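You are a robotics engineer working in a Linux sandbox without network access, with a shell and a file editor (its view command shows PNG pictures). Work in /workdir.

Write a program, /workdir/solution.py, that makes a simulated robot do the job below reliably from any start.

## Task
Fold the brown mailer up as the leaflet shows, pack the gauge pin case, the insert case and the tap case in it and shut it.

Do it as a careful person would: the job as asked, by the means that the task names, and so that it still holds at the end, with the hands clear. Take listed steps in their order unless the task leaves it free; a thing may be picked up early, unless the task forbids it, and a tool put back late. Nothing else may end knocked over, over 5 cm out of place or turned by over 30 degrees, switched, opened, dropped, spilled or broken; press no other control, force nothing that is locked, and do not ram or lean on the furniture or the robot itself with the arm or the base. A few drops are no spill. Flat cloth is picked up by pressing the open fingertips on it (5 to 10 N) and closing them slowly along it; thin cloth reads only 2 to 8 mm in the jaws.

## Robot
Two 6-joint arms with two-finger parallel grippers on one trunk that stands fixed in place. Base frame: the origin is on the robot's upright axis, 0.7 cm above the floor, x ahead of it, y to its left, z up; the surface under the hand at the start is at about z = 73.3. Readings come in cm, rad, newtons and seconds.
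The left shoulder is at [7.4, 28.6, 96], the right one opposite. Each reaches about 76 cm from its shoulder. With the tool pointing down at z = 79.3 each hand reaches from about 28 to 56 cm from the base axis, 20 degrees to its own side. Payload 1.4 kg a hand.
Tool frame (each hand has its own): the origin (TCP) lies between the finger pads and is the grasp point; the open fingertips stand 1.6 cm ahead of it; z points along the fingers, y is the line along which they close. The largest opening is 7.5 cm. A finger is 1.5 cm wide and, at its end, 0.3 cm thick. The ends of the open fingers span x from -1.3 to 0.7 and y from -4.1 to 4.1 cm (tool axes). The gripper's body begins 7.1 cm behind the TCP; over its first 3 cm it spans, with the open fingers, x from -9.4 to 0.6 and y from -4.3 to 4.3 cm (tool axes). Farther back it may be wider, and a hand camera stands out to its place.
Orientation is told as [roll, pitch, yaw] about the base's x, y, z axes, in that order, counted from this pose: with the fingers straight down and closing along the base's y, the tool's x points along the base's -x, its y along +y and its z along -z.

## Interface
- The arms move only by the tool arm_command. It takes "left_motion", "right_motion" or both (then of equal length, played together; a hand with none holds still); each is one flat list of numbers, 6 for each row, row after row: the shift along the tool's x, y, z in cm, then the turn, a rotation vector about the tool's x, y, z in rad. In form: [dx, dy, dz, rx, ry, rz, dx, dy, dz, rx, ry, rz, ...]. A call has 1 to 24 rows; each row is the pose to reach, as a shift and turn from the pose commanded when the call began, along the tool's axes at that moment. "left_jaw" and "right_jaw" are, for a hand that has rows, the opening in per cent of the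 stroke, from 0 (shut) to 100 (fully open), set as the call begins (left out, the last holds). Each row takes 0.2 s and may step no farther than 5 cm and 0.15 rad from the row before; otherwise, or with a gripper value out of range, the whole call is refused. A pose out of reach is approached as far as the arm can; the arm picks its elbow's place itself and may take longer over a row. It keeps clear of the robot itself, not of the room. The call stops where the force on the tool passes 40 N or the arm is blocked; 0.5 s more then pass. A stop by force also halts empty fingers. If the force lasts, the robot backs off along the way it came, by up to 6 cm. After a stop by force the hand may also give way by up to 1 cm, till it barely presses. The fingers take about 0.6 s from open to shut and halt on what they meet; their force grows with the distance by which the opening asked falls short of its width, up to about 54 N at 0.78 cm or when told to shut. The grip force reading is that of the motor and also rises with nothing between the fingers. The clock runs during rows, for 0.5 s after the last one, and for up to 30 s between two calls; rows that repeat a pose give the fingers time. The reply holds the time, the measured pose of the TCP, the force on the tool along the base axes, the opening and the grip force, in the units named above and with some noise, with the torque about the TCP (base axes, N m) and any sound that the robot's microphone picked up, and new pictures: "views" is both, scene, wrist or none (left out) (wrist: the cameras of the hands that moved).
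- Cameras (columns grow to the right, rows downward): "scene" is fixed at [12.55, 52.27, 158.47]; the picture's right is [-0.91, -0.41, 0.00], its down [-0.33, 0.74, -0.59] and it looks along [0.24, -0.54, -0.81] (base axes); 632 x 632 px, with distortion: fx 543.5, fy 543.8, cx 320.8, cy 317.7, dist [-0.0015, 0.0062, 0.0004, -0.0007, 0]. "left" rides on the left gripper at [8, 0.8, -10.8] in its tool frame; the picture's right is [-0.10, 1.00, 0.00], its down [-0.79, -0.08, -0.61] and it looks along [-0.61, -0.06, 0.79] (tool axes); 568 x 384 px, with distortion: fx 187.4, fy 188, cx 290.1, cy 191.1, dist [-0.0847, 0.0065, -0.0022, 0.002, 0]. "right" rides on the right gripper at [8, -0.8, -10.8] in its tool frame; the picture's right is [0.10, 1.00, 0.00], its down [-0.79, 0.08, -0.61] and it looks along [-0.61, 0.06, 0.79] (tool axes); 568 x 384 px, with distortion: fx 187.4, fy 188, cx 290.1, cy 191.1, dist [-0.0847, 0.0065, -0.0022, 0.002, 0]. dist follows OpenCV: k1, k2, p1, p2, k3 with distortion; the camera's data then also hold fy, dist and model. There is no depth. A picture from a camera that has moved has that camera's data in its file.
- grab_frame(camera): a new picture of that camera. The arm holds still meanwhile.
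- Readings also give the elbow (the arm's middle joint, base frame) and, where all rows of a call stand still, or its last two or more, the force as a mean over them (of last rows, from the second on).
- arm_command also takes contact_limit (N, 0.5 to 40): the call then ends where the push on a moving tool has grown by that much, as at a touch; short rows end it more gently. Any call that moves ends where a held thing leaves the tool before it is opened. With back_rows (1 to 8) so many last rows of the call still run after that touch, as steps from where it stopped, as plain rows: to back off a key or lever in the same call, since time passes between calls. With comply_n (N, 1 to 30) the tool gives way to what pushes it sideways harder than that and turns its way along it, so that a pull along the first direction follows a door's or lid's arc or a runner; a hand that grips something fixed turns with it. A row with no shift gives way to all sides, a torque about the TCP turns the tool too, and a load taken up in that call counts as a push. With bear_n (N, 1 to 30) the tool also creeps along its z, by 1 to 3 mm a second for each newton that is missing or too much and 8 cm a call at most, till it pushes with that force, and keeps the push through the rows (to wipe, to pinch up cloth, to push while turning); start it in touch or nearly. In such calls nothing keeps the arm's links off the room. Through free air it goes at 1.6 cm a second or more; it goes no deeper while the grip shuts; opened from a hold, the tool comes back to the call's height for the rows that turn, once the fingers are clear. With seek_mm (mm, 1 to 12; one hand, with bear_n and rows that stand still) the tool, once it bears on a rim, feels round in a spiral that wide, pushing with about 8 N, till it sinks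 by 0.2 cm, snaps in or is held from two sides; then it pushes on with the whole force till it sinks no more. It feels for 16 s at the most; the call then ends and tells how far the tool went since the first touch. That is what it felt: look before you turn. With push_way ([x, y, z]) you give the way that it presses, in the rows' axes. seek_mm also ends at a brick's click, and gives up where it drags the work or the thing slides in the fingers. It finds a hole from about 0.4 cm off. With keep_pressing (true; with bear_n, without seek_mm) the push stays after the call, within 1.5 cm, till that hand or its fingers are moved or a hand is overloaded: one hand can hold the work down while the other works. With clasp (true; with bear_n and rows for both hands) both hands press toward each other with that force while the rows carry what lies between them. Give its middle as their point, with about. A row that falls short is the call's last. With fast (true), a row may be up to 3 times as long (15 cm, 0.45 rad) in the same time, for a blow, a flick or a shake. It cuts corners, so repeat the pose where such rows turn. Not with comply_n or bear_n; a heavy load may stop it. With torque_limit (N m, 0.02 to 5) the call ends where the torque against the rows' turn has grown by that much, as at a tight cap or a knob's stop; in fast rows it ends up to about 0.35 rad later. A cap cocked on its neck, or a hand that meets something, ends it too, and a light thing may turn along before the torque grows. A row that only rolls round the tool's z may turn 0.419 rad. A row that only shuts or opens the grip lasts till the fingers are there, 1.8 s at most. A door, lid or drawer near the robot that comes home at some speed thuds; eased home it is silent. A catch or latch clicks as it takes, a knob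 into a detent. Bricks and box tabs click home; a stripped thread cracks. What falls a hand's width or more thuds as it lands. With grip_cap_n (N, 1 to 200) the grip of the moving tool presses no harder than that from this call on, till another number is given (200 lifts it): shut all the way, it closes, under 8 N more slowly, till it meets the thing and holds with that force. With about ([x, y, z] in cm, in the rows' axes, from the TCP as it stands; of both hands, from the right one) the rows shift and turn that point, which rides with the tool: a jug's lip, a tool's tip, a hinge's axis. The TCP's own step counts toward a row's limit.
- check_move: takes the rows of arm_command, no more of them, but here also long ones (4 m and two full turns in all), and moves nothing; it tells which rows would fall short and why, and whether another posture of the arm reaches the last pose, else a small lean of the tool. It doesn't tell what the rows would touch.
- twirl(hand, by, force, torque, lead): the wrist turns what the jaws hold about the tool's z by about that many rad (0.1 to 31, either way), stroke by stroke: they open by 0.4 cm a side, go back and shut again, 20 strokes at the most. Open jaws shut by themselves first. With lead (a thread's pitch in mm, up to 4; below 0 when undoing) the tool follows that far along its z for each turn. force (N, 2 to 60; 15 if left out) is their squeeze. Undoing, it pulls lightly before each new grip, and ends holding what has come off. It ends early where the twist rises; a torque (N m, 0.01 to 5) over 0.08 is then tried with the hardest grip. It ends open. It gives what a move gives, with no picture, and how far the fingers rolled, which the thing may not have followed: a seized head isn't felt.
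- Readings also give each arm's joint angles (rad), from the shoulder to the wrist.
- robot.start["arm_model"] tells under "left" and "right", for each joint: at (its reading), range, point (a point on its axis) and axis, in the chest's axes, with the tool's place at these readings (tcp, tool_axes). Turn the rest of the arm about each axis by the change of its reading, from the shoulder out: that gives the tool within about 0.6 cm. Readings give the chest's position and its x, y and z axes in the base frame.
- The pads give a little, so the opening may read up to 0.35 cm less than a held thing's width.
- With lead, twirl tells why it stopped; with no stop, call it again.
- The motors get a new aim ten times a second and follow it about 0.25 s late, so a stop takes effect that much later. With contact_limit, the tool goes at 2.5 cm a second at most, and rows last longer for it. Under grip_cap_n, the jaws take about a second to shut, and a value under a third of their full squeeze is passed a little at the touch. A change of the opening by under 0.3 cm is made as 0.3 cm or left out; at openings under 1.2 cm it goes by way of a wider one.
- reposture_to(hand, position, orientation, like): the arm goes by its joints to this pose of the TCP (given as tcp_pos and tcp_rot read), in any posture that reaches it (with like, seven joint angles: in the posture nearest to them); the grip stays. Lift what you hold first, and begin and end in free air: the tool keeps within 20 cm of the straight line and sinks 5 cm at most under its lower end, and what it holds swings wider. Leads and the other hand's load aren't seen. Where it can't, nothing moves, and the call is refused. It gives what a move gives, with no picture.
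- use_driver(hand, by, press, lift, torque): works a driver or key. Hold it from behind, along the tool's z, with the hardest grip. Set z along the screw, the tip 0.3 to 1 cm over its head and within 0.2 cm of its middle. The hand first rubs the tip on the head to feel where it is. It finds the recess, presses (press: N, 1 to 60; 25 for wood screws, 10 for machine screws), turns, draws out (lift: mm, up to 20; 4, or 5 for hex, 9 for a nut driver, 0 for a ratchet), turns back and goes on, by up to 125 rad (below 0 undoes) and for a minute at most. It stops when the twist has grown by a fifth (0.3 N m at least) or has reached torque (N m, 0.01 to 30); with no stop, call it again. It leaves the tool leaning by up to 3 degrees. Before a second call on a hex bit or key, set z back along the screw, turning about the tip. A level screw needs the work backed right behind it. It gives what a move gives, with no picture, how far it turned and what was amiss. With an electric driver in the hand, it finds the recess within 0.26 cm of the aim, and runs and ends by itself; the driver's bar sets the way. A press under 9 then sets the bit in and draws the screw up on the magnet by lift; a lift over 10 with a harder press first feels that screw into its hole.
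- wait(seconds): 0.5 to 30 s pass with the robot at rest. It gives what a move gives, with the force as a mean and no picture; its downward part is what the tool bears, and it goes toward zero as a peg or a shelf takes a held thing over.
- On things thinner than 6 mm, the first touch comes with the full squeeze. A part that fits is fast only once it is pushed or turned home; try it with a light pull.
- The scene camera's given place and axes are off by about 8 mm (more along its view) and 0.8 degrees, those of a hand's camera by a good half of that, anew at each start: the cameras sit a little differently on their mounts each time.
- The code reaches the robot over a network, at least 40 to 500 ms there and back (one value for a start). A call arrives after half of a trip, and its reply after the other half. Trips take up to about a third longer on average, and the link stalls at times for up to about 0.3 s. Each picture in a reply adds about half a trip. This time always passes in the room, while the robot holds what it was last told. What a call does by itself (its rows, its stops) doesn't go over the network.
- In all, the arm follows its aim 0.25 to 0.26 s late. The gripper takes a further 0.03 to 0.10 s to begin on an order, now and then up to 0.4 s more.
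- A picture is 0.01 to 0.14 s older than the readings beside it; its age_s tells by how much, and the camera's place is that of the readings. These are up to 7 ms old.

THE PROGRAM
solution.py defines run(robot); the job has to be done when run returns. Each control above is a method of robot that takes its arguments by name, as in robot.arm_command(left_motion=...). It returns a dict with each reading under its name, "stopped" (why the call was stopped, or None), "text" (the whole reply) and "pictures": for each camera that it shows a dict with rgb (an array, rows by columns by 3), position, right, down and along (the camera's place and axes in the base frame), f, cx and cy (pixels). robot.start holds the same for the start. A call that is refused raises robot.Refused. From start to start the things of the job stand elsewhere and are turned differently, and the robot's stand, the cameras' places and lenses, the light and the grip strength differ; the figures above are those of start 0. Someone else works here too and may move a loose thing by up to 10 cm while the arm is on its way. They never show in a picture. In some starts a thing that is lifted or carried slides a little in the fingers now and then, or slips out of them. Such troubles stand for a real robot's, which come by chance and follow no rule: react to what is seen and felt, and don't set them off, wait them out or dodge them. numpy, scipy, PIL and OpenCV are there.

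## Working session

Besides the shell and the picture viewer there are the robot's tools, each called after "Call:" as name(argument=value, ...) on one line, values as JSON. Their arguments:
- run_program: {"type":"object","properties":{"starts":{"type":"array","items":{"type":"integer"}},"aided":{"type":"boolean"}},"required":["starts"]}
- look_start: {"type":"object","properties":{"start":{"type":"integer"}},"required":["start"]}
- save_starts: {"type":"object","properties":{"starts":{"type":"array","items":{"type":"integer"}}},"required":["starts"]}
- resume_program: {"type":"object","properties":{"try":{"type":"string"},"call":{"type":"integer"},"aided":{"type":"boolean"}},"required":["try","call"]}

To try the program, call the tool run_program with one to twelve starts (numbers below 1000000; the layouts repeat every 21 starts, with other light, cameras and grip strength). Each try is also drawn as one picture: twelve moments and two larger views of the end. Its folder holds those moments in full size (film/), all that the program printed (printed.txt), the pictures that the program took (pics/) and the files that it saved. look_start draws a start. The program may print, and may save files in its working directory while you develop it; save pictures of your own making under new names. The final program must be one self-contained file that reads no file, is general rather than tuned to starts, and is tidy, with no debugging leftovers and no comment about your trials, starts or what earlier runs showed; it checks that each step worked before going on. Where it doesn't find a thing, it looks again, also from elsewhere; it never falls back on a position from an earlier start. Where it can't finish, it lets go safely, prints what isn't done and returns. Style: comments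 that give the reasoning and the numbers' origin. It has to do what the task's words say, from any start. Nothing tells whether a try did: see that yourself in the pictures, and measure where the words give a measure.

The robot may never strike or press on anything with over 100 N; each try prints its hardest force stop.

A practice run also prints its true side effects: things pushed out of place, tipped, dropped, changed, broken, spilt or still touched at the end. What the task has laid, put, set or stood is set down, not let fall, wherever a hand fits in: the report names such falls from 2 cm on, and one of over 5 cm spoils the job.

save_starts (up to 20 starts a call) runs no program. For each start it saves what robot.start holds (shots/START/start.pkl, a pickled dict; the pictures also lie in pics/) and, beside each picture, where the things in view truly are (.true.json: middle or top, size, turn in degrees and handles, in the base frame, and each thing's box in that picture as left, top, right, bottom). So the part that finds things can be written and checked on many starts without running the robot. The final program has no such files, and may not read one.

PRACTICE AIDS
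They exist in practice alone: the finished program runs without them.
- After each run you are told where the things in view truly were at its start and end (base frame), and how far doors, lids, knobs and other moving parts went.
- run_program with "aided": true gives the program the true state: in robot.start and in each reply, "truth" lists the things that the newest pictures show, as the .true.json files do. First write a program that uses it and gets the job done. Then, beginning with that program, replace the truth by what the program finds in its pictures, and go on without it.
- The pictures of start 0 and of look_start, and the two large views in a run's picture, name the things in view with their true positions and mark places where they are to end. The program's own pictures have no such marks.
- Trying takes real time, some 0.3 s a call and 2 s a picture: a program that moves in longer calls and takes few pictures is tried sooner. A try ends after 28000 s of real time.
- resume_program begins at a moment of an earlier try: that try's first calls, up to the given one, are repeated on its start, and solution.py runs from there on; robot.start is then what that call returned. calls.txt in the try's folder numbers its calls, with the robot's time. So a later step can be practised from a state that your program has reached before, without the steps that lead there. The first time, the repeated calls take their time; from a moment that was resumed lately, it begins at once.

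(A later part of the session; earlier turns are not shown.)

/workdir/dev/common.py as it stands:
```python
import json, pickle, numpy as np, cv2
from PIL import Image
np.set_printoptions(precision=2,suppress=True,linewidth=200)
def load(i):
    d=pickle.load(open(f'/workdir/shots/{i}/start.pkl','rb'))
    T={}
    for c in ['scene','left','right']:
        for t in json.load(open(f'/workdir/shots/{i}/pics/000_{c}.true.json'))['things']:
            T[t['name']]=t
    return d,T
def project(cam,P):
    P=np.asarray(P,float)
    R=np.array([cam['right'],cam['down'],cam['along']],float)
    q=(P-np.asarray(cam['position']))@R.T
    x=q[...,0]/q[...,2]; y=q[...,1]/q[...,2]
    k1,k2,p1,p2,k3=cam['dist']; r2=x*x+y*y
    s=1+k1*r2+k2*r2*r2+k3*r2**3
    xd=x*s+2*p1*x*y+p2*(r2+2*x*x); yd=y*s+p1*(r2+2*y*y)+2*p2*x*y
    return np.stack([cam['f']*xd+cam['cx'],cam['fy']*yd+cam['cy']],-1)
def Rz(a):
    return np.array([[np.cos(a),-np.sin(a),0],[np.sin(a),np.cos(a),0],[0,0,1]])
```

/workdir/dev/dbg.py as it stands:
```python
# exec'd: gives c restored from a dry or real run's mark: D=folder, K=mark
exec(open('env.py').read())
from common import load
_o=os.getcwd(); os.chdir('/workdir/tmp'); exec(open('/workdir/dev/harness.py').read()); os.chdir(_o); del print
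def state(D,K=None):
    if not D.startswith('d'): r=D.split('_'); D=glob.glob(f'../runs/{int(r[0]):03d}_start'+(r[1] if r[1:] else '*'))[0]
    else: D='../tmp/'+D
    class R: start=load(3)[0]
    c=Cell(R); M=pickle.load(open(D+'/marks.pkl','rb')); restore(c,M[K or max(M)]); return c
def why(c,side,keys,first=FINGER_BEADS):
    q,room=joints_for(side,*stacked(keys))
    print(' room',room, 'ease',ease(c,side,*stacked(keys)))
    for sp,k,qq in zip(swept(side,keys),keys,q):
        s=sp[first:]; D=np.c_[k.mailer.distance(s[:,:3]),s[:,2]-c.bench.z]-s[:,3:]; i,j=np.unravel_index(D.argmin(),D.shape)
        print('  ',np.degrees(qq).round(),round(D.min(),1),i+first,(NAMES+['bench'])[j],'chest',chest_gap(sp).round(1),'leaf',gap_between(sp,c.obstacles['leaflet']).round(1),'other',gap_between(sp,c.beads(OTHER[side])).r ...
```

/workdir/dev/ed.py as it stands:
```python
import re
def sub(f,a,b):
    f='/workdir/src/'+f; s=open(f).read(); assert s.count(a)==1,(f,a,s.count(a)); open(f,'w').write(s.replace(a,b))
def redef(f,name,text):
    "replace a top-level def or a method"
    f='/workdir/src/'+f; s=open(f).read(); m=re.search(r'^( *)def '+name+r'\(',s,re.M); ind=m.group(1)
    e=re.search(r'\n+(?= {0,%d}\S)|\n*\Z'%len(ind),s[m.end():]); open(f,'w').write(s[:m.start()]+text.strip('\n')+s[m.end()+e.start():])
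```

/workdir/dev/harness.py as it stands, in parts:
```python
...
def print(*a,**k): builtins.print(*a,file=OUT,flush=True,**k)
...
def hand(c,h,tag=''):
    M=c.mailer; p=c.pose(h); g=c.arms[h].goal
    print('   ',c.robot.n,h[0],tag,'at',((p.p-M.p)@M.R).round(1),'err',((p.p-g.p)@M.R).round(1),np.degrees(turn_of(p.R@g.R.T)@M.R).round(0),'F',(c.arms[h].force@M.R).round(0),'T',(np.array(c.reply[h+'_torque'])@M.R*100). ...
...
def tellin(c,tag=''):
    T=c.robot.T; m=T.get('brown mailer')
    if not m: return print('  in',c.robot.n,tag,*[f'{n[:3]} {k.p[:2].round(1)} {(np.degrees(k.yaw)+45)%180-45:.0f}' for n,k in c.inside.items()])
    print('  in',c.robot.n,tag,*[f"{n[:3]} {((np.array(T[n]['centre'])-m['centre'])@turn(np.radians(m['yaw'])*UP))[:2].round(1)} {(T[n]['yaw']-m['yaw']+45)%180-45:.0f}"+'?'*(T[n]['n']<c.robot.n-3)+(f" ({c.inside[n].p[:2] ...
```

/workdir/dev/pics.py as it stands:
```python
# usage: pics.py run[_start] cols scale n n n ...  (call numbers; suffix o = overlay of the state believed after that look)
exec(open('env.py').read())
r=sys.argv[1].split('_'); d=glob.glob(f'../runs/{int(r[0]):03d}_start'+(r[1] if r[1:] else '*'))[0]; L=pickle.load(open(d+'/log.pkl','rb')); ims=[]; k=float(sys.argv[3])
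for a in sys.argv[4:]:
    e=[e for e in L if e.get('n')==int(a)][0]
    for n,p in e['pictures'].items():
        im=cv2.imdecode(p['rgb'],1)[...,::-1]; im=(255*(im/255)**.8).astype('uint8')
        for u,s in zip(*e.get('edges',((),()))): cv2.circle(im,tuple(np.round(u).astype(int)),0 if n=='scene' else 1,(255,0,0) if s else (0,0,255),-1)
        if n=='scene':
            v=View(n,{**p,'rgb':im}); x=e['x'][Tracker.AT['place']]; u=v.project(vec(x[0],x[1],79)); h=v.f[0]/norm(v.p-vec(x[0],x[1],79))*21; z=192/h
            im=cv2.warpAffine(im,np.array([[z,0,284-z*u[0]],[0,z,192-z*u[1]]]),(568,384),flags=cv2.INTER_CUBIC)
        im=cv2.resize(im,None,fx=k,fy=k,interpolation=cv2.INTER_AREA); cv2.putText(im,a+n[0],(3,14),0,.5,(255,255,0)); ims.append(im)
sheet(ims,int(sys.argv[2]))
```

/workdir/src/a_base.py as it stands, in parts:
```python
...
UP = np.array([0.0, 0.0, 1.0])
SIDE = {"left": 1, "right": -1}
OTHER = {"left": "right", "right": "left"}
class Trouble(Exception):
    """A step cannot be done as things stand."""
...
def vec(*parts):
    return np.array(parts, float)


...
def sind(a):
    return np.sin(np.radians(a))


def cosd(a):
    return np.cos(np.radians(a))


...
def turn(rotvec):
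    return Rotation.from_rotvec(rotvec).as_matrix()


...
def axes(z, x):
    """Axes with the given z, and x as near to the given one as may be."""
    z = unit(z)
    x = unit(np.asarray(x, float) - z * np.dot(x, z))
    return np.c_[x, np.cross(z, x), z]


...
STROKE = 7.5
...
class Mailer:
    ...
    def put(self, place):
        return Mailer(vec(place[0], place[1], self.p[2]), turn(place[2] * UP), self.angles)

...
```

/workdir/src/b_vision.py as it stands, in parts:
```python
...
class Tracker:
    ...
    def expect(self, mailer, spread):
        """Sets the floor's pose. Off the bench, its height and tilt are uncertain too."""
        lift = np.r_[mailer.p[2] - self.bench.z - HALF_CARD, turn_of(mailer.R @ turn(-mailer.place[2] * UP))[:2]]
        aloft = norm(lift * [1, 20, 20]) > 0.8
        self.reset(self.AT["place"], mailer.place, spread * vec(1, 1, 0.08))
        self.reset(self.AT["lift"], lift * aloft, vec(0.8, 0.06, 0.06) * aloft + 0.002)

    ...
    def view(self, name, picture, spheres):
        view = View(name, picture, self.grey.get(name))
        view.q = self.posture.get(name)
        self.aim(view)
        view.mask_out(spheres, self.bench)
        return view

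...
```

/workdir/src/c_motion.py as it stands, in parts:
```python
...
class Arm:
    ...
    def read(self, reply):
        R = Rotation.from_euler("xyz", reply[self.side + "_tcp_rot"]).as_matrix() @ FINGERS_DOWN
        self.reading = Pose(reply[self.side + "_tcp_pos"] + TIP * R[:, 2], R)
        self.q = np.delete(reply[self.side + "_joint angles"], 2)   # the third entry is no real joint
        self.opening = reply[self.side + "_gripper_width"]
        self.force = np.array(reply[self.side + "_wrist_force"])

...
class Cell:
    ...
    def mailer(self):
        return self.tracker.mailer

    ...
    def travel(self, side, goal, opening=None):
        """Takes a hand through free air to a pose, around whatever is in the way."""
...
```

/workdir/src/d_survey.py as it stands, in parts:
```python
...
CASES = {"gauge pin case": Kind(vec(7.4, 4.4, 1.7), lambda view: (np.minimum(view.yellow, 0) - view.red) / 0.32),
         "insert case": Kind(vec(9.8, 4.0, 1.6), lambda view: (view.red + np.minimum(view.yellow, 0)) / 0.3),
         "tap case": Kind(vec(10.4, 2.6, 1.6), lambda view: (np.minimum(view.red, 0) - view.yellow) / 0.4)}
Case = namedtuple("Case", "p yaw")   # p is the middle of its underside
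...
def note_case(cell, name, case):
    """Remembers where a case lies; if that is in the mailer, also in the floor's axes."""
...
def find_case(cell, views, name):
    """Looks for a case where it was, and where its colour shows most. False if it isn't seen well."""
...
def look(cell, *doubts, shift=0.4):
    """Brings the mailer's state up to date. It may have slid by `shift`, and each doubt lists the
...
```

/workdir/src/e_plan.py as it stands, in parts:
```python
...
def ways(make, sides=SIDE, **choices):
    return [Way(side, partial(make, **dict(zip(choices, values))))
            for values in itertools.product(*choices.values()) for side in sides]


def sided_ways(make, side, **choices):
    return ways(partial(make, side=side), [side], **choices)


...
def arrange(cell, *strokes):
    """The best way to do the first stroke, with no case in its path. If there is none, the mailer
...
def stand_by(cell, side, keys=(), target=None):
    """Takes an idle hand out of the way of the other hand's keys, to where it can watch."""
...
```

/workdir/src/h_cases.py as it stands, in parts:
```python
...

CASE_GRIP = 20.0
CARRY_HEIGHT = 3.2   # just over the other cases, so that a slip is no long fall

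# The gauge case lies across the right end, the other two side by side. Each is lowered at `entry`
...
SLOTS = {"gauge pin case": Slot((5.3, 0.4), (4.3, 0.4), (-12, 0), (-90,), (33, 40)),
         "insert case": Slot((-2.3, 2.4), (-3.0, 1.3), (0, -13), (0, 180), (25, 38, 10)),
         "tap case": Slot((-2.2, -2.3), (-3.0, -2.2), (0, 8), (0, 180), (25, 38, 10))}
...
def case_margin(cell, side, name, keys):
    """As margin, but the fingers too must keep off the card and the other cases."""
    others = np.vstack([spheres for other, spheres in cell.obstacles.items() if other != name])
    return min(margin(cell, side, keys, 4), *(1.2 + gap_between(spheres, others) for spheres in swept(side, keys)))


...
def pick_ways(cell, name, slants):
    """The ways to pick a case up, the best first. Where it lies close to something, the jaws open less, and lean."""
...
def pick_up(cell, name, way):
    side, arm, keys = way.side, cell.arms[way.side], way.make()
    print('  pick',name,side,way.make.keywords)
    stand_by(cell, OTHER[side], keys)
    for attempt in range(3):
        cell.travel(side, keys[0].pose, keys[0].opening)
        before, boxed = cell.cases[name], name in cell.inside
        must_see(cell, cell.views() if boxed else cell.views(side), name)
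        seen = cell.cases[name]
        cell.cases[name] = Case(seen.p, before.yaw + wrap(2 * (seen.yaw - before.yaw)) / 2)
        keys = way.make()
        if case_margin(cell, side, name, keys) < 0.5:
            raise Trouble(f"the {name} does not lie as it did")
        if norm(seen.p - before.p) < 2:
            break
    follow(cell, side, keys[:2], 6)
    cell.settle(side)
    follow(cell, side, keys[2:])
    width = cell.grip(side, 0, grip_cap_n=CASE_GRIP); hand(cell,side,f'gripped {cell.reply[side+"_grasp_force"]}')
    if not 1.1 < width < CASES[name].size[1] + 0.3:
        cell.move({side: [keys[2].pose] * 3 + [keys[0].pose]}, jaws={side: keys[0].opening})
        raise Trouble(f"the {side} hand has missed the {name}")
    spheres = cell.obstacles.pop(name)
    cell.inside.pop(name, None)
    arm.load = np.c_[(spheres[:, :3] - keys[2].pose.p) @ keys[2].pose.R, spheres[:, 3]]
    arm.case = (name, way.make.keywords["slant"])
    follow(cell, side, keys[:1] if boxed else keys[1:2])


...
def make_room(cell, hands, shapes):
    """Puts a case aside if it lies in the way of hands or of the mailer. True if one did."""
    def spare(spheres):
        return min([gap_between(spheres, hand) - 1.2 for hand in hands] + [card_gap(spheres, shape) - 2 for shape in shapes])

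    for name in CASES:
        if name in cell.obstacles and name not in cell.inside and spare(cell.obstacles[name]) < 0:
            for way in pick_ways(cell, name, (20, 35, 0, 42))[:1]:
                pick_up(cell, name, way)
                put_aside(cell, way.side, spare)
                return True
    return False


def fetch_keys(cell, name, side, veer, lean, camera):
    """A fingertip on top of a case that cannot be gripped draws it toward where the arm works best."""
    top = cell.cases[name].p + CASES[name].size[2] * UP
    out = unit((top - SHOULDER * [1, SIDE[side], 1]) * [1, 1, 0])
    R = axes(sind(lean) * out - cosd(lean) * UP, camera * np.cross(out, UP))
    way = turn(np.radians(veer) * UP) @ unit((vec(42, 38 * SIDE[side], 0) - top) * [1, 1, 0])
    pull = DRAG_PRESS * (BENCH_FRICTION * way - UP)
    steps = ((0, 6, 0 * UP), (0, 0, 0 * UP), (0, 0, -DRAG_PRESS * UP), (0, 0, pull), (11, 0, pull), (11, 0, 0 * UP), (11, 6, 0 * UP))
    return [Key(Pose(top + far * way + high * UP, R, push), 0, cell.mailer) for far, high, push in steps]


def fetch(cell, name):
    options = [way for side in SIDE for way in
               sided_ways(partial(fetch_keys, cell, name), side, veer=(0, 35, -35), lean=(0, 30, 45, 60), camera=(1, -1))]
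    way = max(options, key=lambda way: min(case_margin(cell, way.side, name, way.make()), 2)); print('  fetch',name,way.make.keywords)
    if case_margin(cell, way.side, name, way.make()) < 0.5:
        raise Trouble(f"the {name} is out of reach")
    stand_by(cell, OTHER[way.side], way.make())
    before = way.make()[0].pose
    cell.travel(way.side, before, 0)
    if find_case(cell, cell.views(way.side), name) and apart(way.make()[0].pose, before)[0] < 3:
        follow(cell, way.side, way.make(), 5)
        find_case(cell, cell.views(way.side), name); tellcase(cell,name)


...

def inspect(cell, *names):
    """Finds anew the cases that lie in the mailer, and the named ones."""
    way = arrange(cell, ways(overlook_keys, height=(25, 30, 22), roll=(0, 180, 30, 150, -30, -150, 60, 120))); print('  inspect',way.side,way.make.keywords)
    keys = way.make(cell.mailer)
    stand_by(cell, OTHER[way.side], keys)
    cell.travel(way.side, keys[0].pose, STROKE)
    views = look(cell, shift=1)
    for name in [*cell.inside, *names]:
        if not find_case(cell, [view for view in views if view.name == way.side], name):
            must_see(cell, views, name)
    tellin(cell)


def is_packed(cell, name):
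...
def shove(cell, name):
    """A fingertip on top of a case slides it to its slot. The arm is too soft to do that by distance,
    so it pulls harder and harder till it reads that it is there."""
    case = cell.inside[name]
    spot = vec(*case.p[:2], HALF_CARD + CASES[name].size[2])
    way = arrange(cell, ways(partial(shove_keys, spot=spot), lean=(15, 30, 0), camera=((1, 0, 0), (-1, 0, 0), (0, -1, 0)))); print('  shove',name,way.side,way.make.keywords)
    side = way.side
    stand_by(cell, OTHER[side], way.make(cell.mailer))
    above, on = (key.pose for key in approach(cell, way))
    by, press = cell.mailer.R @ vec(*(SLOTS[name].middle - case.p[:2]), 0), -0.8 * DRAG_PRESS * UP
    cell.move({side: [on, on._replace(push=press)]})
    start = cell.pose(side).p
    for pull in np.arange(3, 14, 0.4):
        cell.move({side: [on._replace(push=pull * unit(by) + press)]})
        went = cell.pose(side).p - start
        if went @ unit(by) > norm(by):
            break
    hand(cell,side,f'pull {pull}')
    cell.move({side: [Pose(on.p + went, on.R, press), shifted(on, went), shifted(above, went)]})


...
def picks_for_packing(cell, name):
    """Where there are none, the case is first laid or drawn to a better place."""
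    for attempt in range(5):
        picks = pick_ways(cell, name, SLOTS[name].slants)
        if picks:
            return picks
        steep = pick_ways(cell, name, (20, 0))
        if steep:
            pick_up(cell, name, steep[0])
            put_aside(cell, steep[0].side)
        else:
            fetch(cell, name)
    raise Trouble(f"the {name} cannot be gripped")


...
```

```bash
cd /workdir/dev; cat > /tmp/e.py <<'EOF'
exec(open('ed.py').read())
sub('h_cases.py','''    if not 1.1 < width < CASES[name].size[1] + 0.3:''','''    if abs(CASES[name].size[1:] - width).min() > 0.45:   # it may be lying on its side''')
redef('h_cases.py','inspect','''def inspect(cell, *names):
    """Finds anew the named cases and those that lie in the mailer, where one may hide another."""
    way = arrange(cell, ways(overlook_keys, height=(25, 30, 22), roll=(0, 180, 30, 150, -30, -150, 60, 120))); print('  inspect',way.side,way.make.keywords)
    keys = way.make(cell.mailer)
    stand_by(cell, OTHER[way.side], keys)
    cell.travel(way.side, keys[0].pose, STROKE)
    views = look(cell, shift=1)
    for name in [*cell.inside, *names]:
        seen = find_case(cell, [view for view in views if view.name == way.side], name) or find_case(cell, views, name)
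        if not seen and name in names:
            raise Trouble(f"the {name} is not to be seen")
    tellin(cell) #dbg
''')
sub('h_cases.py','''    hand(cell,side,f'pull {pull}')''','''    hand(cell,side,f'pull {pull}') #dbg''')
EOF
python3 /tmp/e.py; grep -n "cs .*gauge\|MARK\|pick\|fetch\|edge" ../runs/062_start112/out.txt | cut -c1-150 | head -40
```

```text
7:  edge 15.5 0.0 leaflet 62.0
8:  cs 21 gauge 0.52 [ 24.5 -16.6] 162 | [25.6, -16.3, 74.8] 164.0 0
11:== MARK 21 find the mailer t 37.2 cpu 3
26:== MARK 60 pry the front wall up t 107.4 cpu 6
31:== MARK 83 fold the front wall t 158.3 cpu 7
43:== MARK 155 fold the back wall t 268.0 cpu 13
51:== MARK 213 fold the left front ear t 371.4 cpu 24
52:  pick tap case right {'slant': 20, 'flip': 3.141592653589793, 'tilt': 0, 'room': 2.6}
65:== MARK 290 fold the left back ear t 517.5 cpu 45
70:== MARK 330 fold the right front ear t 588.3 cpu 47
75:== MARK 367 fold the right back ear t 654.9 cpu 49
89:== MARK 453 lock the left side wall t 781.7 cpu 52
100:== MARK 498 lock the right side wall t 849.7 cpu 54
101:  fetch gauge pin case {'side': 'right', 'veer': 0, 'lean': 0, 'camera': -1}
103:TROUBLE 13 ['carry_out', 'pack', 'picks_for_packing', 'fetch']
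105:  fetch gauge pin case {'side': 'right', 'veer': 0, 'lean': 0, 'camera': -1}
107:TROUBLE 13 ['carry_out', 'pack', 'picks_for_packing', 'fetch']
109:  fetch gauge pin case {'side': 'right', 'veer': 0, 'lean': 0, 'camera': -1}
111:TROUBLE 13 ['carry_out', 'pack', 'picks_for_packing', 'fetch']
113:  fetch gauge pin case {'side': 'right', 'veer': 0, 'lean': 0, 'camera': -1}
115:TROUBLE 13 ['carry_out', 'pack', 'picks_for_packing', 'fetch']
117:  fetch gauge pin case {'side': 'right', 'veer': 0, 'lean': 0, 'camera': -1}
119:TROUBLE 13 ['carry_out', 'pack', 'picks_for_packing', 'fetch']
121:  fetch gauge pin case {'side': 'right', 'veer': 0, 'lean': 0, 'camera': -1}
123:TROUBLE 13 ['carry_out', 'pack', 'picks_for_packing', 'fetch']
125:  fetch gauge pin case {'side': 'right', 'veer': 0, 'lean': 0, 'camera': -1}
127:TROUBLE 13 ['carry_out', 'pack', 'picks_for_packing', 'fetch']
129:  fetch gauge pin case {'side': 'right', 'veer': 0, 'lean': 0, 'camera': -1}
131:TROUBLE 13 ['carry_out', 'pack', 'picks_for_packing', 'fetch']
133:== MARK 528 end t 866.1 cpu 60
```

View /workdir/runs/062_start112/film.png

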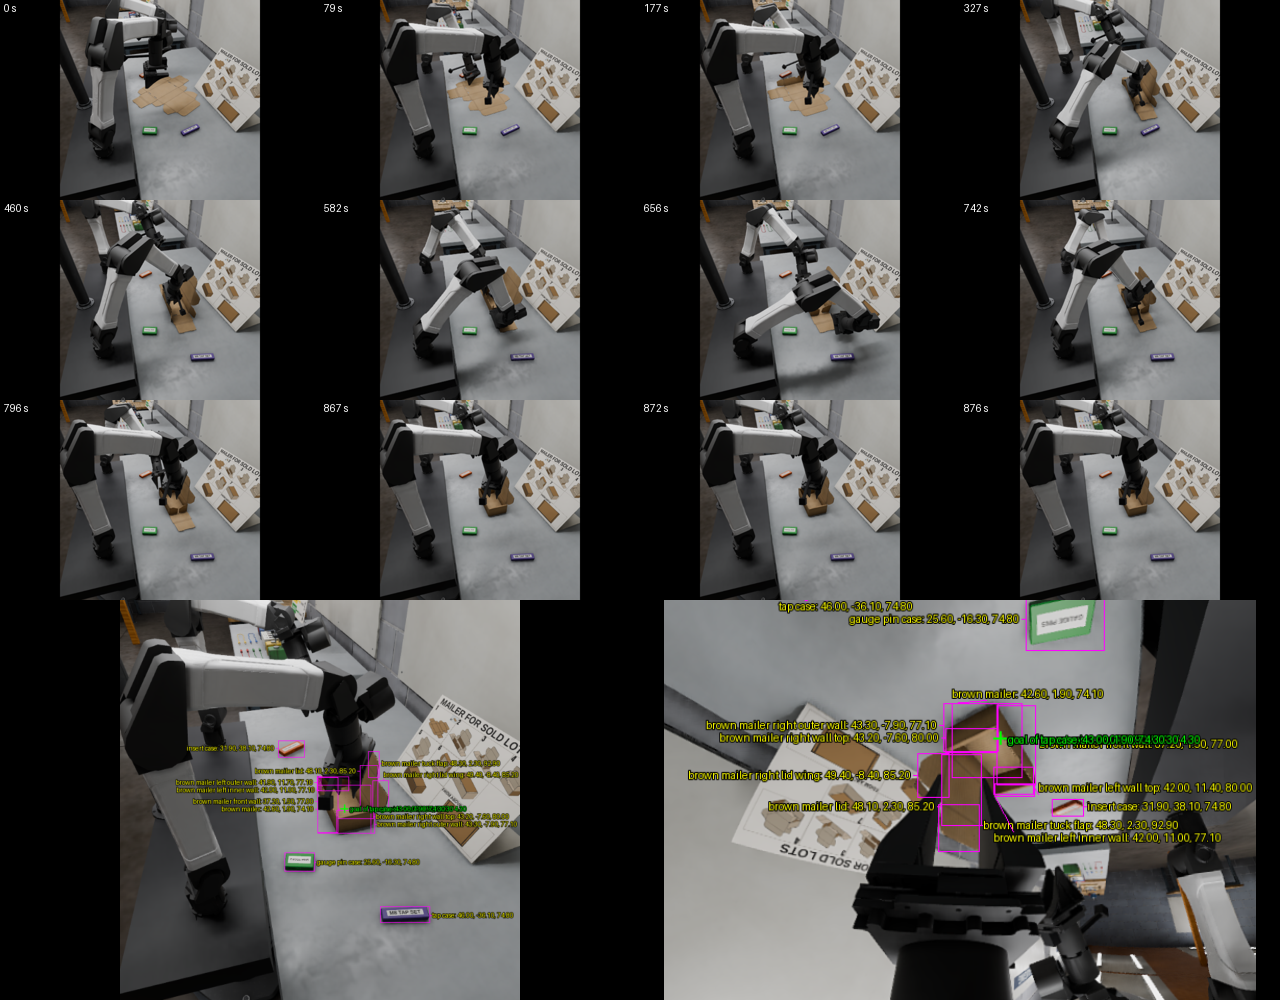

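```bash
cd /workdir/dev; cat > cover.py <<'EOF'
exec(open('dbg.py').read())
c=state('62_112',498); c.tracker.expect(c.mailer.put(vec(50,60,0)),1); n='gauge pin case'
c.obstacles={'leaflet':np.array([[200,0,0,1.]])}; c.bench.edge=12
from multiprocessing import Pool
def cell(a):
    x,y=a; r=''
    for yaw in (0,45,90,135):
        note_case(c,n,Case(vec(x,y,c.bench.z),np.radians(yaw)))
        r+='P' if pick_ways(c,n,SLOTS[n].slants) else 's' if pick_ways(c,n,ANY_SLANTS) else '.'
    o=fetch_ways(c,n)
    return r+('f' if any(case_margin(c,w.side,n,w.make())>=0.5 for w in o) else '-')
if 'fetch_ways' not in globals():
    ANY_SLANTS=(20,0)
    fetch_ways=lambda cell,name:[way for side in SIDE for way in sided_ways(partial(fetch_keys, cell, name), side, veer=(0, 35, -35), lean=(0, 30, 45, 60), camera=(1, -1))]
Y=range(0,-61,-10); print('   ',*[f'{y:5d}' for y in Y])
with Pool(2) as p:
  for x in (17,19,21,23,25,28,32,45,58,62,66,70): print(x,'',*p.map(cell,[(x,y) for y in Y]))
EOF
python3 cover.py; python3 - <<'EOF'
import json,glob,numpy as np
P=[]
for s in range(21):
    d={}
    for f in glob.glob(f'/workdir/shots/{s}/pics/*.true.json')+glob.glob(f'/workdir/shots/{s}/*.true.json'):
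        j=json.load(open(f)); j=j if isinstance(j,list) else [v for v in j.values() if isinstance(v,list)][0]
        for t in j:
            if t['name'].endswith('case') and 'goal' not in t['name']: d[t['name']]=t.get('centre') or t.get('top')
    P+=[v[:2] for v in d.values()]
P=np.array(P); print(len(P),P.min(0),P.max(0)); print(sorted(P.round().astype(int).tolist())[:10])
EOF
```

```text
        0   -10   -20   -30   -40   -50   -60
17  ....- ....- ....- ....- ....- PP..f PPPPf
19  ....- ....- ....- ....- ....- PPP.f PPPPf
21  .PPP- .PPP- ..P.- ..P.- .sP.- PPP.f PPPPf
23  .PPP- .PPP- .PP.- ..P.f .sP.f PPP.f PPPPf
25  .PPP- .PPP- .PPsf .sPsf .PPsf PPPsf PPPPf
28  .PPPf sPPPf sPPsf .sPsf .PPsf PPPsf PPPPf
32  sPPPf sPPPf sPPPf sPPPf sPPPf PPPPf PPPPf
45  PPPPf PPPPf PPPPf PPPPf PPPPf PPPPf PPPPf
58  PPPPf PPPPf PPPPf PPPPf PPPPf PPPPf P.PPf
62  PP.Pf PPPPf PPPPf PPPPf PPPPf PPPPf P..Pf
66  ....f PP..f PP.Pf PP.Pf PP.Pf P..Pf ....f
70  ....f ....f PP..f PP.Pf P..Pf ....f ....f
63 [ 23.7 -49.3] [74.8 57.1]
[[24, 51], [26, -16], [27, -37], [28, -38], [29, -28], [29, -14], [30, -38], [30, 29], [31, 25], [32, -28]]
```

```bash
cd /workdir/dev; cat > /tmp/e.py <<'EOF'
exec(open('ed.py').read())
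sub('h_cases.py','''def fetch_keys(cell, name, side, veer, lean, camera):''','''def fetch_keys(cell, name, side, veer, sway, lean, roll):''')
sub('h_cases.py','''    R = axes(sind(lean) * out - cosd(lean) * UP, camera * np.cross(out, UP))
''','''    R = turn(np.radians(sway) * out) @ axes(sind(lean) * out - cosd(lean) * UP, turn(np.radians(roll) * UP) @ -out)
''')
sub('h_cases.py','''def fetch(cell, name):
    options = [way for side in SIDE for way in
               sided_ways(partial(fetch_keys, cell, name), side, veer=(0, 35, -35), lean=(0, 30, 45, 60), camera=(1, -1))]
    way = max(options, key''','''def fetch_ways(cell, name):
    return [way for side in SIDE for way in sided_ways(partial(fetch_keys, cell, name), side, veer=(0, 35, -35),
                                                       sway=(0, 30, -30), lean=(0, 30, -20, 45, 60), roll=(90, -90, 60, -60))]


def fetch(cell, name):
    way = max(fetch_ways(cell, name), key''')
sub('h_cases.py','pick_ways(cell, name, (20, 35, 0, 42))','pick_ways(cell, name, ANY_SLANTS)')
sub('h_cases.py','pick_ways(cell, name, (20, 0))','pick_ways(cell, name, ANY_SLANTS)')
sub('h_cases.py','''CASE_GRIP = 20.0
''','''CASE_GRIP = 20.0
ANY_SLANTS = (20, 35, 0, 42)
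''')
EOF
python3 /tmp/e.py; time python3 cover.py
```

```text
        0   -10   -20   -30   -40   -50   -60
17  ....- ....- ....- ....- ....- PP..f PPPPf
19  ....f ....f ....f ....f ....f PPP.f PPPPf
21  .PPPf .PPPf .sP.f ..P.f .sP.f PPP.f PPPPf
23  .PPPf .PPPf .PP.f ..P.f .sP.f PPP.f PPPPf
25  .PPPf .PPPf .PPsf .sPsf .PPsf PPPsf PPPPf
28  .PPPf sPPPf sPPsf .sPsf .PPsf PPPsf PPPPf
32  sPPPf sPPPf sPPPf sPPPf sPPPf PPPPf PPPPf
45  PPPPf PPPPf PPPPf PPPPf PPPPf PPPPf PPPPf
58  PPPPf PPPPf PPPPf PPPPf PPPPf PPPPf P.PPf
62  PP.Pf PPPPf PPPPf PPPPf PPPPf PPPPf P..Pf
66  ....f PP..f PP.Pf PP.Pf PP.Pf P..Pf ....f
70  ....f ....f PP..f PP.Pf P..Pf ....f ....f
real	0m31.440s
user	0m57.208s
sys	0m0.103s
```

```bash
cd /workdir/dev; cat ../src/f_walls.py; cut -c1-200 ../runs/062_start114/out.txt | sed -n 6,60p
```

```text
# ------------------------------------------------------------------ the front and back walls

# A crease that is held folded for DWELL seconds keeps about 0.65 of what lay beyond its first
# 15 degrees. So a wall stays upright only after a fold to some 150 degrees.
ELASTIC, KEPT, DWELL = 15.0, 0.65, 15.0
PRIED = 16.0   # from this angle on a finger gets under a wall's edge


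def rest_after(angle):
    return KEPT * max(angle - ELASTIC, 0)


def crease_moment(angle, length):
    """What it takes (N cm) to fold a crease on at this angle; felt at the wrist on the front wall."""
    return length * np.interp(angle, (0, ELASTIC, 180), (0, 0.65, 1.8))


def expect_rest(cell, folded):
    cell.tracker.assume({name: max(rest_after(angle), cell.mailer.angles[name])
                         for name, angle in folded.angles.items() if angle > cell.mailer.angles[name] + 5}, 8)


def pry_keys(mailer, along, camera, lean, top=62):
    """Raises the front wall's free edge. One open finger presses the floor down near the crease,
    the other squeezes against the cut edge, and the hand rolls over the first."""
    outward, beside, inside = vec(0, -1, 0), vec(camera, 0, 0), 0.8

    def key(roll, press, outer, lift=0.0):
        """outer is the part of the press that the outer finger bears."""
        angle = max(roll + np.degrees(np.arcsin(inside * sind(roll) / HEIGHT)), mailer.angles["front wall"])
        opening = inside * cosd(roll) + HEIGHT * cosd(angle - roll)
        half = opening / 2 * (cosd(roll) * outward + sind(roll) * UP)
        tip = vec(along, inside - HALF_DEPTH, lift + HALF_CARD + 0.25 * sind(max(roll, 0)) + 0.55 * sind(lean))
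        fingers = cosd(lean) * (sind(roll) * outward - cosd(roll) * UP) - sind(lean) * beside
        return Key(mailer.pose(tip + half, fingers, beside, -press * UP, np.cross(half, UP) * (press - 2 * outer)),
                   opening + 0.9 * (roll < 0), mailer.bent({"front wall": angle}))

    # At -2.4 degrees one fingertip is on the card and the other on the bench. Both slide a little as
    # the jaws shut, which evens out their load. 22 N then keep the inner one from sliding on.
    return [key(-2.4, 0, 0, 1.5), key(-2.4, 0, 0), key(-2.4, 18, 6), key(0, 22, 0),
            *(key(roll, 22, -2.5) for roll in np.linspace(4, top, 7))]


def pry(cell):
    way = arrange(cell, ways(pry_keys, lean=(12, 0), along=(-5, 5), camera=(-1, 1)), front_ways()); print('  pry',way.side,way.make.keywords)
    side = way.side
    stand_by(cell, OTHER[side], way.make(cell.mailer))
    keys = approach(cell, way)
    follow(cell, side, keys[1:3]); hand(cell,side,'press')
    cell.grip(side, 0, grip_cap_n=16); hand(cell,side,f'squeeze {cell.reply[side+"_grasp_force"]}')
    # The pause after each step lets the jaws take up their slack.
    for reached in range(3, len(keys)):
        follow(cell, side, [keys[reached]], 6); hand(cell,side,'roll')
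        if cell.arms[side].opening < HEIGHT - 1.3:   # the edge has slipped out
            break
    else:
        cell.wait(DWELL)
    # Rolled back this far, the outer finger lets the wall spring back without pressing it down.
    cell.move({side: [shifted(keys[max(reached - 3, 3)].pose, 0)]}, 8, {side: STROKE})
    withdraw(cell, side, 3)
    expect_rest(cell, keys[reached].mailer)
    look(cell, anywhere("front wall", 0, 60), shift=2); tell(cell,f'{cell.match:.2f}')


def twist_keys(mailer, name, grasp, start, yielding=0, top=154):
    """Folds a pinched wall over, pressing down so that the bench takes the crease's moment."""
    keys = []
    for angle in np.linspace(start, top, 7):
        shape = mailer.bent({grasp.panel: -yielding * max(angle - 90, 0) / (top - 90), name: angle})
        keys.append(Key(grasp_pose(shape, grasp, 0, 8, crease_moment(angle, 19) / 6), 0.3, shape))
    shape = mailer.bent({name: 88})
    return keys + [Key(grasp_pose(shape, grasp, back), 2.6, shape) for back in (0, 4)]


def fold_keys(mailer, name, grasp, opening, yielding=0, least=30):
    """The hand clears the bench from `least` degrees on. A wall that is lower is scooped up by its edge."""
    angle, edge = mailer.angles[name], PANELS[name].outward * (HALF_DEPTH + HEIGHT)
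    shape = mailer.bent({name: max(angle, least)})
    lower = (mailer.point(edge, name) - shape.point(edge, name)) * (angle > PRIED - 5)
    keys = [Key(shifted(grasp_pose(shape, grasp, back), lower * (back > 0)), opening, shape) for back in (2 * opening, 2, 0)]
    return keys + twist_keys(mailer, name, grasp, shape.angles[name], yielding)


def front_ways():
    grasps = [Grasp("front wall", along, slant, camera) for slant in (75, 60, 90, 45) for along in (-5, 5) for camera in (-1, 1)]
    return ways(partial(fold_keys, name="front wall", opening=2.0), grasp=grasps)


def twist(cell, side, wall, keys):
    follow(cell, side, keys[:-2], 6)
    cell.wait(DWELL); hand(cell,side,'top'); snap(cell,'top',OTHER[side])
    cell.move({side: [shifted(key.pose, 0) for key in (keys[-4], keys[-2])]}, 7)
    let_go(cell, side)
    cell.tracker.expect(keys[-1].mailer, 2)
    expect_rest(cell, keys[-3].mailer)
    cell.tracker.assume({f"{end} {wall} ear": -18 for end in SIDE}, 8)   # the side walls have bent them back
    if wall == "back":
        cell.tracker.assume({"lid": 0, side + " lid wing": -11}, 6)
    look(cell, anywhere(wall + " wall", 10, 105), shift=2); tell(cell,f'{cell.match:.2f}')


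def fold_wall(cell, wall, options):
    way = arrange(cell, options); print('  fold',way.side,way.make.keywords)
    stand_by(cell, OTHER[way.side], way.make(cell.mailer))
    keys = approach(cell, way)
    follow(cell, way.side, keys[1:3]); hand(cell,way.side,'in')
    pinch(cell, way.side)
    twist(cell, way.side, wall, keys[3:])


FRONT_CREASE = vec(0, -HALF_DEPTH, 0)
SAG = 42.0   # by up to so much the front crease opens under the weight of the rest of the blank


def tipped(mailer, tilt, lift=0.0, **angles):
    return mailer.bent({name + " wall": angle for name, angle in angles.items()}).tilted((tilt, 0, 0), FRONT_CREASE, lift)


def ear_grasp(side):
    """The lid leaves nothing but an ear to take the back wall by. It may yield at the end of the fold."""
    return Grasp(side + " back ear", -12.5 * SIDE[side], 42, -SIDE[side])


def back_keys(mailer, side, shift, yielding, tilt, held):
    """The holder lifts the mailer by its front wall, which gives the other hand room to pinch the ear.
    On the way it may shift it toward the lid, to where the flat blank would not have had room."""
    grasp, rest = ear_grasp(side), mailer.angles["back wall"]
    there = Mailer(mailer.point(shift * vec(0.6 * SIDE[side], 0.8, 0)), mailer.R, mailer.angles)
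    shown = tipped(there, tilt - rest, 5, front=mailer.angles["front wall"] - SAG)
    down = tipped(there, 45 - rest, front=min(85 - rest, mailer.angles["front wall"]))
    keys = [Key(grasp_pose(shape, grasp, back), opening, shape, grasp_pose(shape, held))
            for shape, back, opening in ((shown, 8, 3.5), (shown, 0, 3.5), (down, 0, 0.3))]
    for share in (0.3, 0.6, 0.85):
        shape = tipped(there, (45 - rest) * (1 - share), back=rest + (60 - rest) * share)
        keys.append(Key(grasp_pose(shape, grasp, 0, 1.5, 2 * HALF_DEPTH), 0.3, shape))
    return hold_keys(mailer, held) + keys + twist_keys(there, "back wall", grasp, 60, yielding)


def back_ways():
    options = []
    for (side, s), (shift, grasps) in itertools.product(SIDE.items(), (
            (0, ((3, 60, -1), (3, 60, 1), (3, 80, -1), (3, 80, 1))), (7, ((3, 80, -1), (5.5, 110, -1))))):
        held = [Grasp("front wall", along * s, slant, camera * s) for along, slant, camera in grasps]
        options += sided_ways(partial(back_keys, shift=shift), side, yielding=(30, 45), tilt=(25, 35), held=held)
    return options


def hold_up(cell, holder, key):
    """Lifts the mailer by its front wall, and sees how far the rest of it sags."""
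    follow(cell, holder, holding([key]))
    cell.settle(holder, within=0.3); hand(cell,holder,'tipped')
    cell.tracker.expect(key.mailer, 0.5)
    cell.tracker.assume({"front wall": key.mailer.angles["front wall"]})
    shapes = [tipped(key.mailer, more, front=key.mailer.angles["front wall"] + more) for more in range(-30, 31, 3)]
    hanging = cell.tracker.likeliest(cell.views(), shapes, ~CARRIED["front wall"]); tell(cell,f"hanging {hanging.angles['front wall']:.0f}")
    cell.tracker.expect(hanging, 0.5)
    cell.tracker.assume({name: hanging.angles[name] for name in ("front wall", "back wall", "lid")}, 4)


def raise_back_wall(cell):
    if cell.mailer.angles["back wall"] > 50:   # then its ears are within reach as it stands
        return fold_wall(cell, "back", [way for side in SIDE for way in ways(
            partial(fold_keys, name="back wall", grasp=ear_grasp(side), opening=3.5), [side], yielding=(30, 45))])
    way = arrange(cell, back_ways()); print('  back',way.side,way.make.keywords)
    side, holder = way.side, OTHER[way.side]
    keys = take_hold(cell, way).make(cell.mailer)
    hold_up(cell, holder, keys[0])
    look(cell, shift=1.5); tell(cell,f'tipped {cell.match:.2f}')
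    reach = approach(cell, Way(side, lambda mailer: [
        Key(riding(key.pose, side + " back ear", key.mailer, mailer), key.opening, mailer) for key in keys[:2]]))
    tell(cell,f'near {cell.match:.2f}')
    follow(cell, side, reach[1:]); hand(cell,side,'in')
    pinch(cell, side)
    cell.move({side: [keys[2].pose], holder: [keys[2].hold]})
    cell.tracker.expect(keys[2].mailer, 1)
    cell.tracker.assume({"front wall": keys[3].mailer.angles["front wall"]})
    let_go(cell, holder)
    stand_by(cell, holder, keys); snap(cell,'alone',holder,side)
    twist(cell, side, "back", keys[3:])
  >> 21 survey [36.2 -3.2 74.7] -138 | 35.7 -3.8 74.7 -139.0 0 
  edge 19.0 0.12 leaflet 58.0
  cs 21 gauge 0.36 [ 28.3 -37. ] 105 | [27.0, -37.4, 75.4] 106.0 0
  cs 21 inser 0.36 [43.7 31.4] 80 | [43.9, 30.7, 75.4] 79.0 0
  cs 21 tap c 0.36 [ 44.2 -36.4] 101 | [43.0, -36.8, 75.4] 102.0 0
== MARK 21 find the mailer t 42.5 cpu 4
  pry right {'lean': 12, 'along': -5, 'camera': 1}
    32 r press at [-4.9 -8.   0.2] err [ 0.1 -0.1  0.1] [-1. -1.  0.] F [ 0. -0. 22.] T [-9.  5. 12.] w 7.49
    33 r squeeze 13.6 at [-4.7 -8.   0.1] err [ 0.3 -0.1 -0. ] [-1. -1. -0.] F [-3. -1. 23.] T [44.  1.  6.] w 6.6
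    34 r roll at [-4.5 -8.   0. ] err [ 0.5 -0.1 -0.2] [ 1. -1. -0.] F [-2. -2. 25.] T [102.   9.  -0.] w 6.6
    35 r roll at [-4.9 -7.9  0.6] err [ 0.1 -0.   0. ] [ 0.  0. -0.] F [-3. -2. 21.] T [93.  0. -7.] w 6.58
    36 r roll at [-4.9 -7.9  1.1] err [ 0.1 -0.1  0. ] [-0.  0. -0.] F [-2. -2. 18.] T [75. -6. -3.] w 6.26
    37 r roll at [-4.7 -8.   1.4] err [ 0.3 -0.4 -0.3] [-1. -0.  0.] F [-1. -1. 25.] T [81. 13. -0.] w 5.4
    38 r roll at [-5.  -7.7  1.8] err [ 0.  -0.4 -0.3] [-1. -0.  0.] F [ 3. -2. 22.] T [67.  9.  6.] w 5.4
    39 r roll at [-4.9 -7.4  2.2] err [ 0.1 -0.4 -0.4] [-0. -0.  0.] F [ 0. -3. 23.] T [55. -3.  3.] w 5.38
    40 r roll at [-5.  -7.   2.4] err [-0.  -0.5 -0.5] [ 0. -0.  0.] F [ 1. -4. 21.] T [44. 10.  7.] w 5.38
    41 r roll at [-5.  -6.5  2.6] err [-0.  -0.5 -0.6] [ 1. -0.  1.] F [ 1. -7. 22.] T [32. 21. -0.] w 5.38
  >> 47 0.91 [36.5 -3.1 74.6] -139 | 35.9 -3.9 74.7 -140.0 0 FW=32/35
== MARK 47 pry the front wall up t 102.2 cpu 5
  pick tap case right {'slant': 20, 'flip': 3.141592653589793, 'tilt': 0, 'room': 2.6}
  cs 52 tap c 0.71 [ 43.8 -36.1] 103 | [43.0, -36.8, 75.4] 102.0 0
    58 r gripped 17.9 at [16.  29.7  0.4] err [-0.2  0.1  0.1] [0. 0. 0.] F [ 1. -0.  2.] T [-4.  1.  2.] w 2.57
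    62 r low at [25.  33.7  3.3] err [ 0.  -0.1 -0.2] [-0.  0.  0.] F [-2. -0.  2.] T [-2. -8. -4.] w 2.57
    63 r down at [25.  33.7  0.4] err [ 0.  -0.2  0. ] [-0.  0.  0.] F [-1.  0.  3.] T [-16.  -7.  -2.] w 2.57
  cs 66 tap c 0.71 [ 40.1 -45.1] 156 | [38.8, -45.4, 75.4] 155.0 0
  drag [  36.48   -3.13 -138.81] [  40.    -12.   -160.01] goal [  40.    -12.   -160.01]
  >> 78 dragged 0.95 [ 40.4 -10.6  74.6] -154 | 39.5 -11.6 74.7 -155.0 0 FW=32/35
  fold right {'name': 'front wall', 'opening': 2.0, 'grasp': Grasp(panel='front wall', along=-5, slant=60, camera=1)}
    94 r in at [-4.9 -8.3  1.7] err [ 0.1  0.  -0.1] [-0.  0. -0.] F [-0. -2.  2.] T [-4. -2. -3.] w 1.99
    98 r top at [-4.8 -2.3  1.1] err [ 0.2  0.1 -0.4] [-0. -0.  0.] F [ 2. -2. 10.] T [ 6.  3. 10.] w 0.24
  >> 105 0.93 [ 40.1 -10.8  74.6] -154 | 39.4 -11.8 74.7 -155.0 0 FW=87/88 RFE=-22/-26 LFE=-25/-26
== MARK 105 fold the front wall t 229.5 cpu 11
  back right {'shift': 7, 'side': 'right', 'yielding': 45, 'tilt': 25, 'held': Grasp(panel='front wall', along=-3, slant=80, camera=1)}
    132 l tipped at [-6.8 -3.4  5.3] err [ 0.4 -0.5 -1.1] [-2. -1. -0.] F [-0. -1. -2.] T [-21.  -3. -12.] w 0.24
  >> 135 hanging 18 [ 46.3 -13.2  81.8] -153 | 44.6 -14.4 77.9 -156.0 5 FW=48/21 RFE=-25/-26 LFE=-26/-21
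  >> 138 tipped 0.85 [ 45.5 -13.4  77.7] -155 | 44.7 -14.4 77.9 -156.0 5 FW=20/21 RFE=-25/-26 LFE=-25/-21
fold the back wall: the right hand cannot reach [ 35. -34.  77.]
TROUBLE 13 ['carry_out', 'raise_back_wall', 'approach', 'travel']
  >> 147 recovered 0.12 [ 40.8 -15.8  74.5] -157 | 40.1 -12.6 75.0 -155.0 1 FW=19/65 RFE=-25/-26 LFE=-25/-21
fold the back wall: the mailer cannot be brought within reach
TROUBLE 9 ['carry_out', 'raise_back_wall', 'arrange']
  >> 151 recovered 0.13 [ 40.8 -15.9  74.5] -156 | 40.1 -12.6 75.0 -155.0 1 FW=18/65 RFE=-25/-26 LFE=-25/-21
fold the back wall: the mailer cannot be brought within reach
TROUBLE 9 ['carry_out', 'raise_back_wall', 'arrange']
  >> 154 recovered 0.14 [ 41.  -15.8  74.5] -156 | 40.1 -12.6 75.0 -155.0 1 FW=18/65 RFE=-25/-26 LFE=-25/-21
fold the back wall: the mailer cannot be brought within reach
TROUBLE 9 ['carry_out', 'raise_back_wall', 'arrange']
  >> 157 recovered 0.13 [ 40.8 -15.9  74.5] -156 | 40.1 -12.6 75.0 -155.0 1 FW=18/65 RFE=-25/-26 LFE=-25/-21
fold the back wall: the mailer cannot be brought within reach
TROUBLE 9 ['carry_out', 'raise_back_wall', 'arrange']
  >> 160 recovered 0.15 [ 40.7 -16.   74.5] -156 | 40.1 -12.6 75.0 -155.0 1 FW=18/65 BW=4/0 RFE=-25/-26 LFE=-25/-21
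fold the back wall: the mailer cannot be brought within reach
TROUBLE 9 ['carry_out', 'raise_back_wall', 'arrange']
  >> 163 recovered 0.14 [ 40.8 -16.   74.5] -156 | 40.1 -12.6 75.0 -155.0 1 FW=18/65 BW=4/0 RFE=-25/-26 LFE=-25/-21
fold the back wall: the mailer cannot be brought within reach
```

```bash
cd /workdir/dev; for d in ../runs/0{49,51,53,59,62}_*; do echo "${d:8} $(grep -h "^  back " $d/out.txt | head -1| sed "s/.*shift': \([0-9]\).*tilt': \([0-9]*\).*along=\(.*\), slant=\(.*\), camera=\(.*\))}/sh\1 t\2 \3 \4 \5/") $(grep -h ">> [0-9]* tipped" $d/out.txt | head -1| sed 's/.*| //' | cut -d' ' -f3,5,6) -> $(grep -B1 -h "MARK.*fold the back wall" $d/out.txt | head -1 | grep -o "FW=[0-9/]* BW=[0-9/]*")"; done; python3 pics.py 62_114 3 0.8 136 137 138 145 146 147
```

```text
049_start0   back left {'side': 'left', 'yielding': 30, 'tilt': 25, 'held': Grasp(panel='front wall', along=3.0, slant=80, camera=-1)} 81.4 32 FW=54/55 -> FW=83/83 BW=86/88
049_start11   back right {'side': 'right', 'yielding': 30, 'tilt': 25, 'held': Grasp(panel='front wall', along=-3.0, slant=60, camera=1)} 81.6 31 FW=56/55 -> FW=85/82 BW=86/88
049_start5   back right {'side': 'right', 'yielding': 30, 'tilt': 25, 'held': Grasp(panel='front wall', along=-3.0, slant=80, camera=1)} 81.3 32 FW=51/55 -> FW=81/81 BW=87/88
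049_start7   -> 
051_start1 sh7 t35 5.5 110 -1 81.5 42 FW=54/55 -> FW=84/84 BW=87/88
051_start2 sh7 t25 -5.5 110 1 81.9 30 FW=55/55 -> FW=84/84 BW=88/89
051_start4 sh7 t25 -5.5 110 1 82.2 32 FW=54/55 -> FW=84/83 BW=88/87
051_start7 sh7 t25 -3 80 1 81.4 32 FW=53/55 -> FW=83/82 BW=87/88
051_start9 sh7 t25 -3 80 1 82.4 31 FW=54/55 -> FW=83/82 BW=87/88
053_start10 sh7 t25 5.5 110 -1 81.6 33 FW=52/54 -> FW=83/84 BW=89/88
053_start12 sh0 t25 3 80 -1 82.3 33 FW=53/55 -> FW=82/83 BW=89/88
053_start13 sh7 t25 -5.5 110 1 81.2 32 FW=55/55 -> FW=82/80 BW=89/88
053_start15 sh7 t35 5.5 110 -1 81.3 41 FW=53/55 -> FW=87/83 BW=90/89
053_start16 sh0 t25 3 80 -1 82.7 31 FW=53/55 -> FW=82/82 BW=88/87
053_start17 sh7 t25 -3 80 1 81.0 33 FW=54/55 -> FW=85/85 BW=89/88
053_start6 sh7 t35 5.5 110 -1 83.2 42 FW=54/55 -> FW=84/83 BW=90/88
053_start8 sh7 t25 -3 80 1 83.0 33 FW=56/56 -> FW=83/82 BW=88/88
059_start1 sh7 t35 5.5 110 -1 81.6 42 FW=54/55 -> FW=84/84 BW=90/88
059_start10 sh7 t25 5.5 110 -1 81.6 34 FW=53/55 -> FW=82/83 BW=90/88
059_start15 sh7 t35 5.5 110 -1 81.6 42 FW=53/55 -> FW=87/83 BW=88/88
059_start18 sh0 t25 3 60 -1 82.2 32 FW=54/55 -> FW=85/83 BW=88/88
059_start19 sh7 t25 -3 80 1 80.6 32 FW=55/56 -> FW=84/83 BW=88/88
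059_start8 sh0 t25 -3 60 1 83.2 33 FW=56/55 -> FW=83/83 BW=89/88
062_start104 sh0 t25 3 80 -1 81.5 32 FW=52/54 -> FW=82/82 BW=90/87
062_start105 sh7 t25 5.5 110 -1  -> 
062_start107 sh7 t25 -3 80 1 80.9 31 FW=53/54 -> FW=84/83 BW=89/88
062_start108 sh0 t25 -3 80 1 81.5 30 FW=51/55 -> FW=81/82 BW=88/87
062_start109 sh7 t25 -5.5 110 1 82.8 32 FW=54/55 -> FW=83/82 BW=88/87
062_start110 sh0 t25 -3 80 1 81.0 24 FW=46/47 -> FW=82/82 BW=89/88
062_start112 sh7 t25 -3 80 1 81.6 32 FW=53/55 -> FW=84/83 BW=89/89
062_start114 sh7 t25 -3 80 1 77.9 5 FW=20/21 -> 
```

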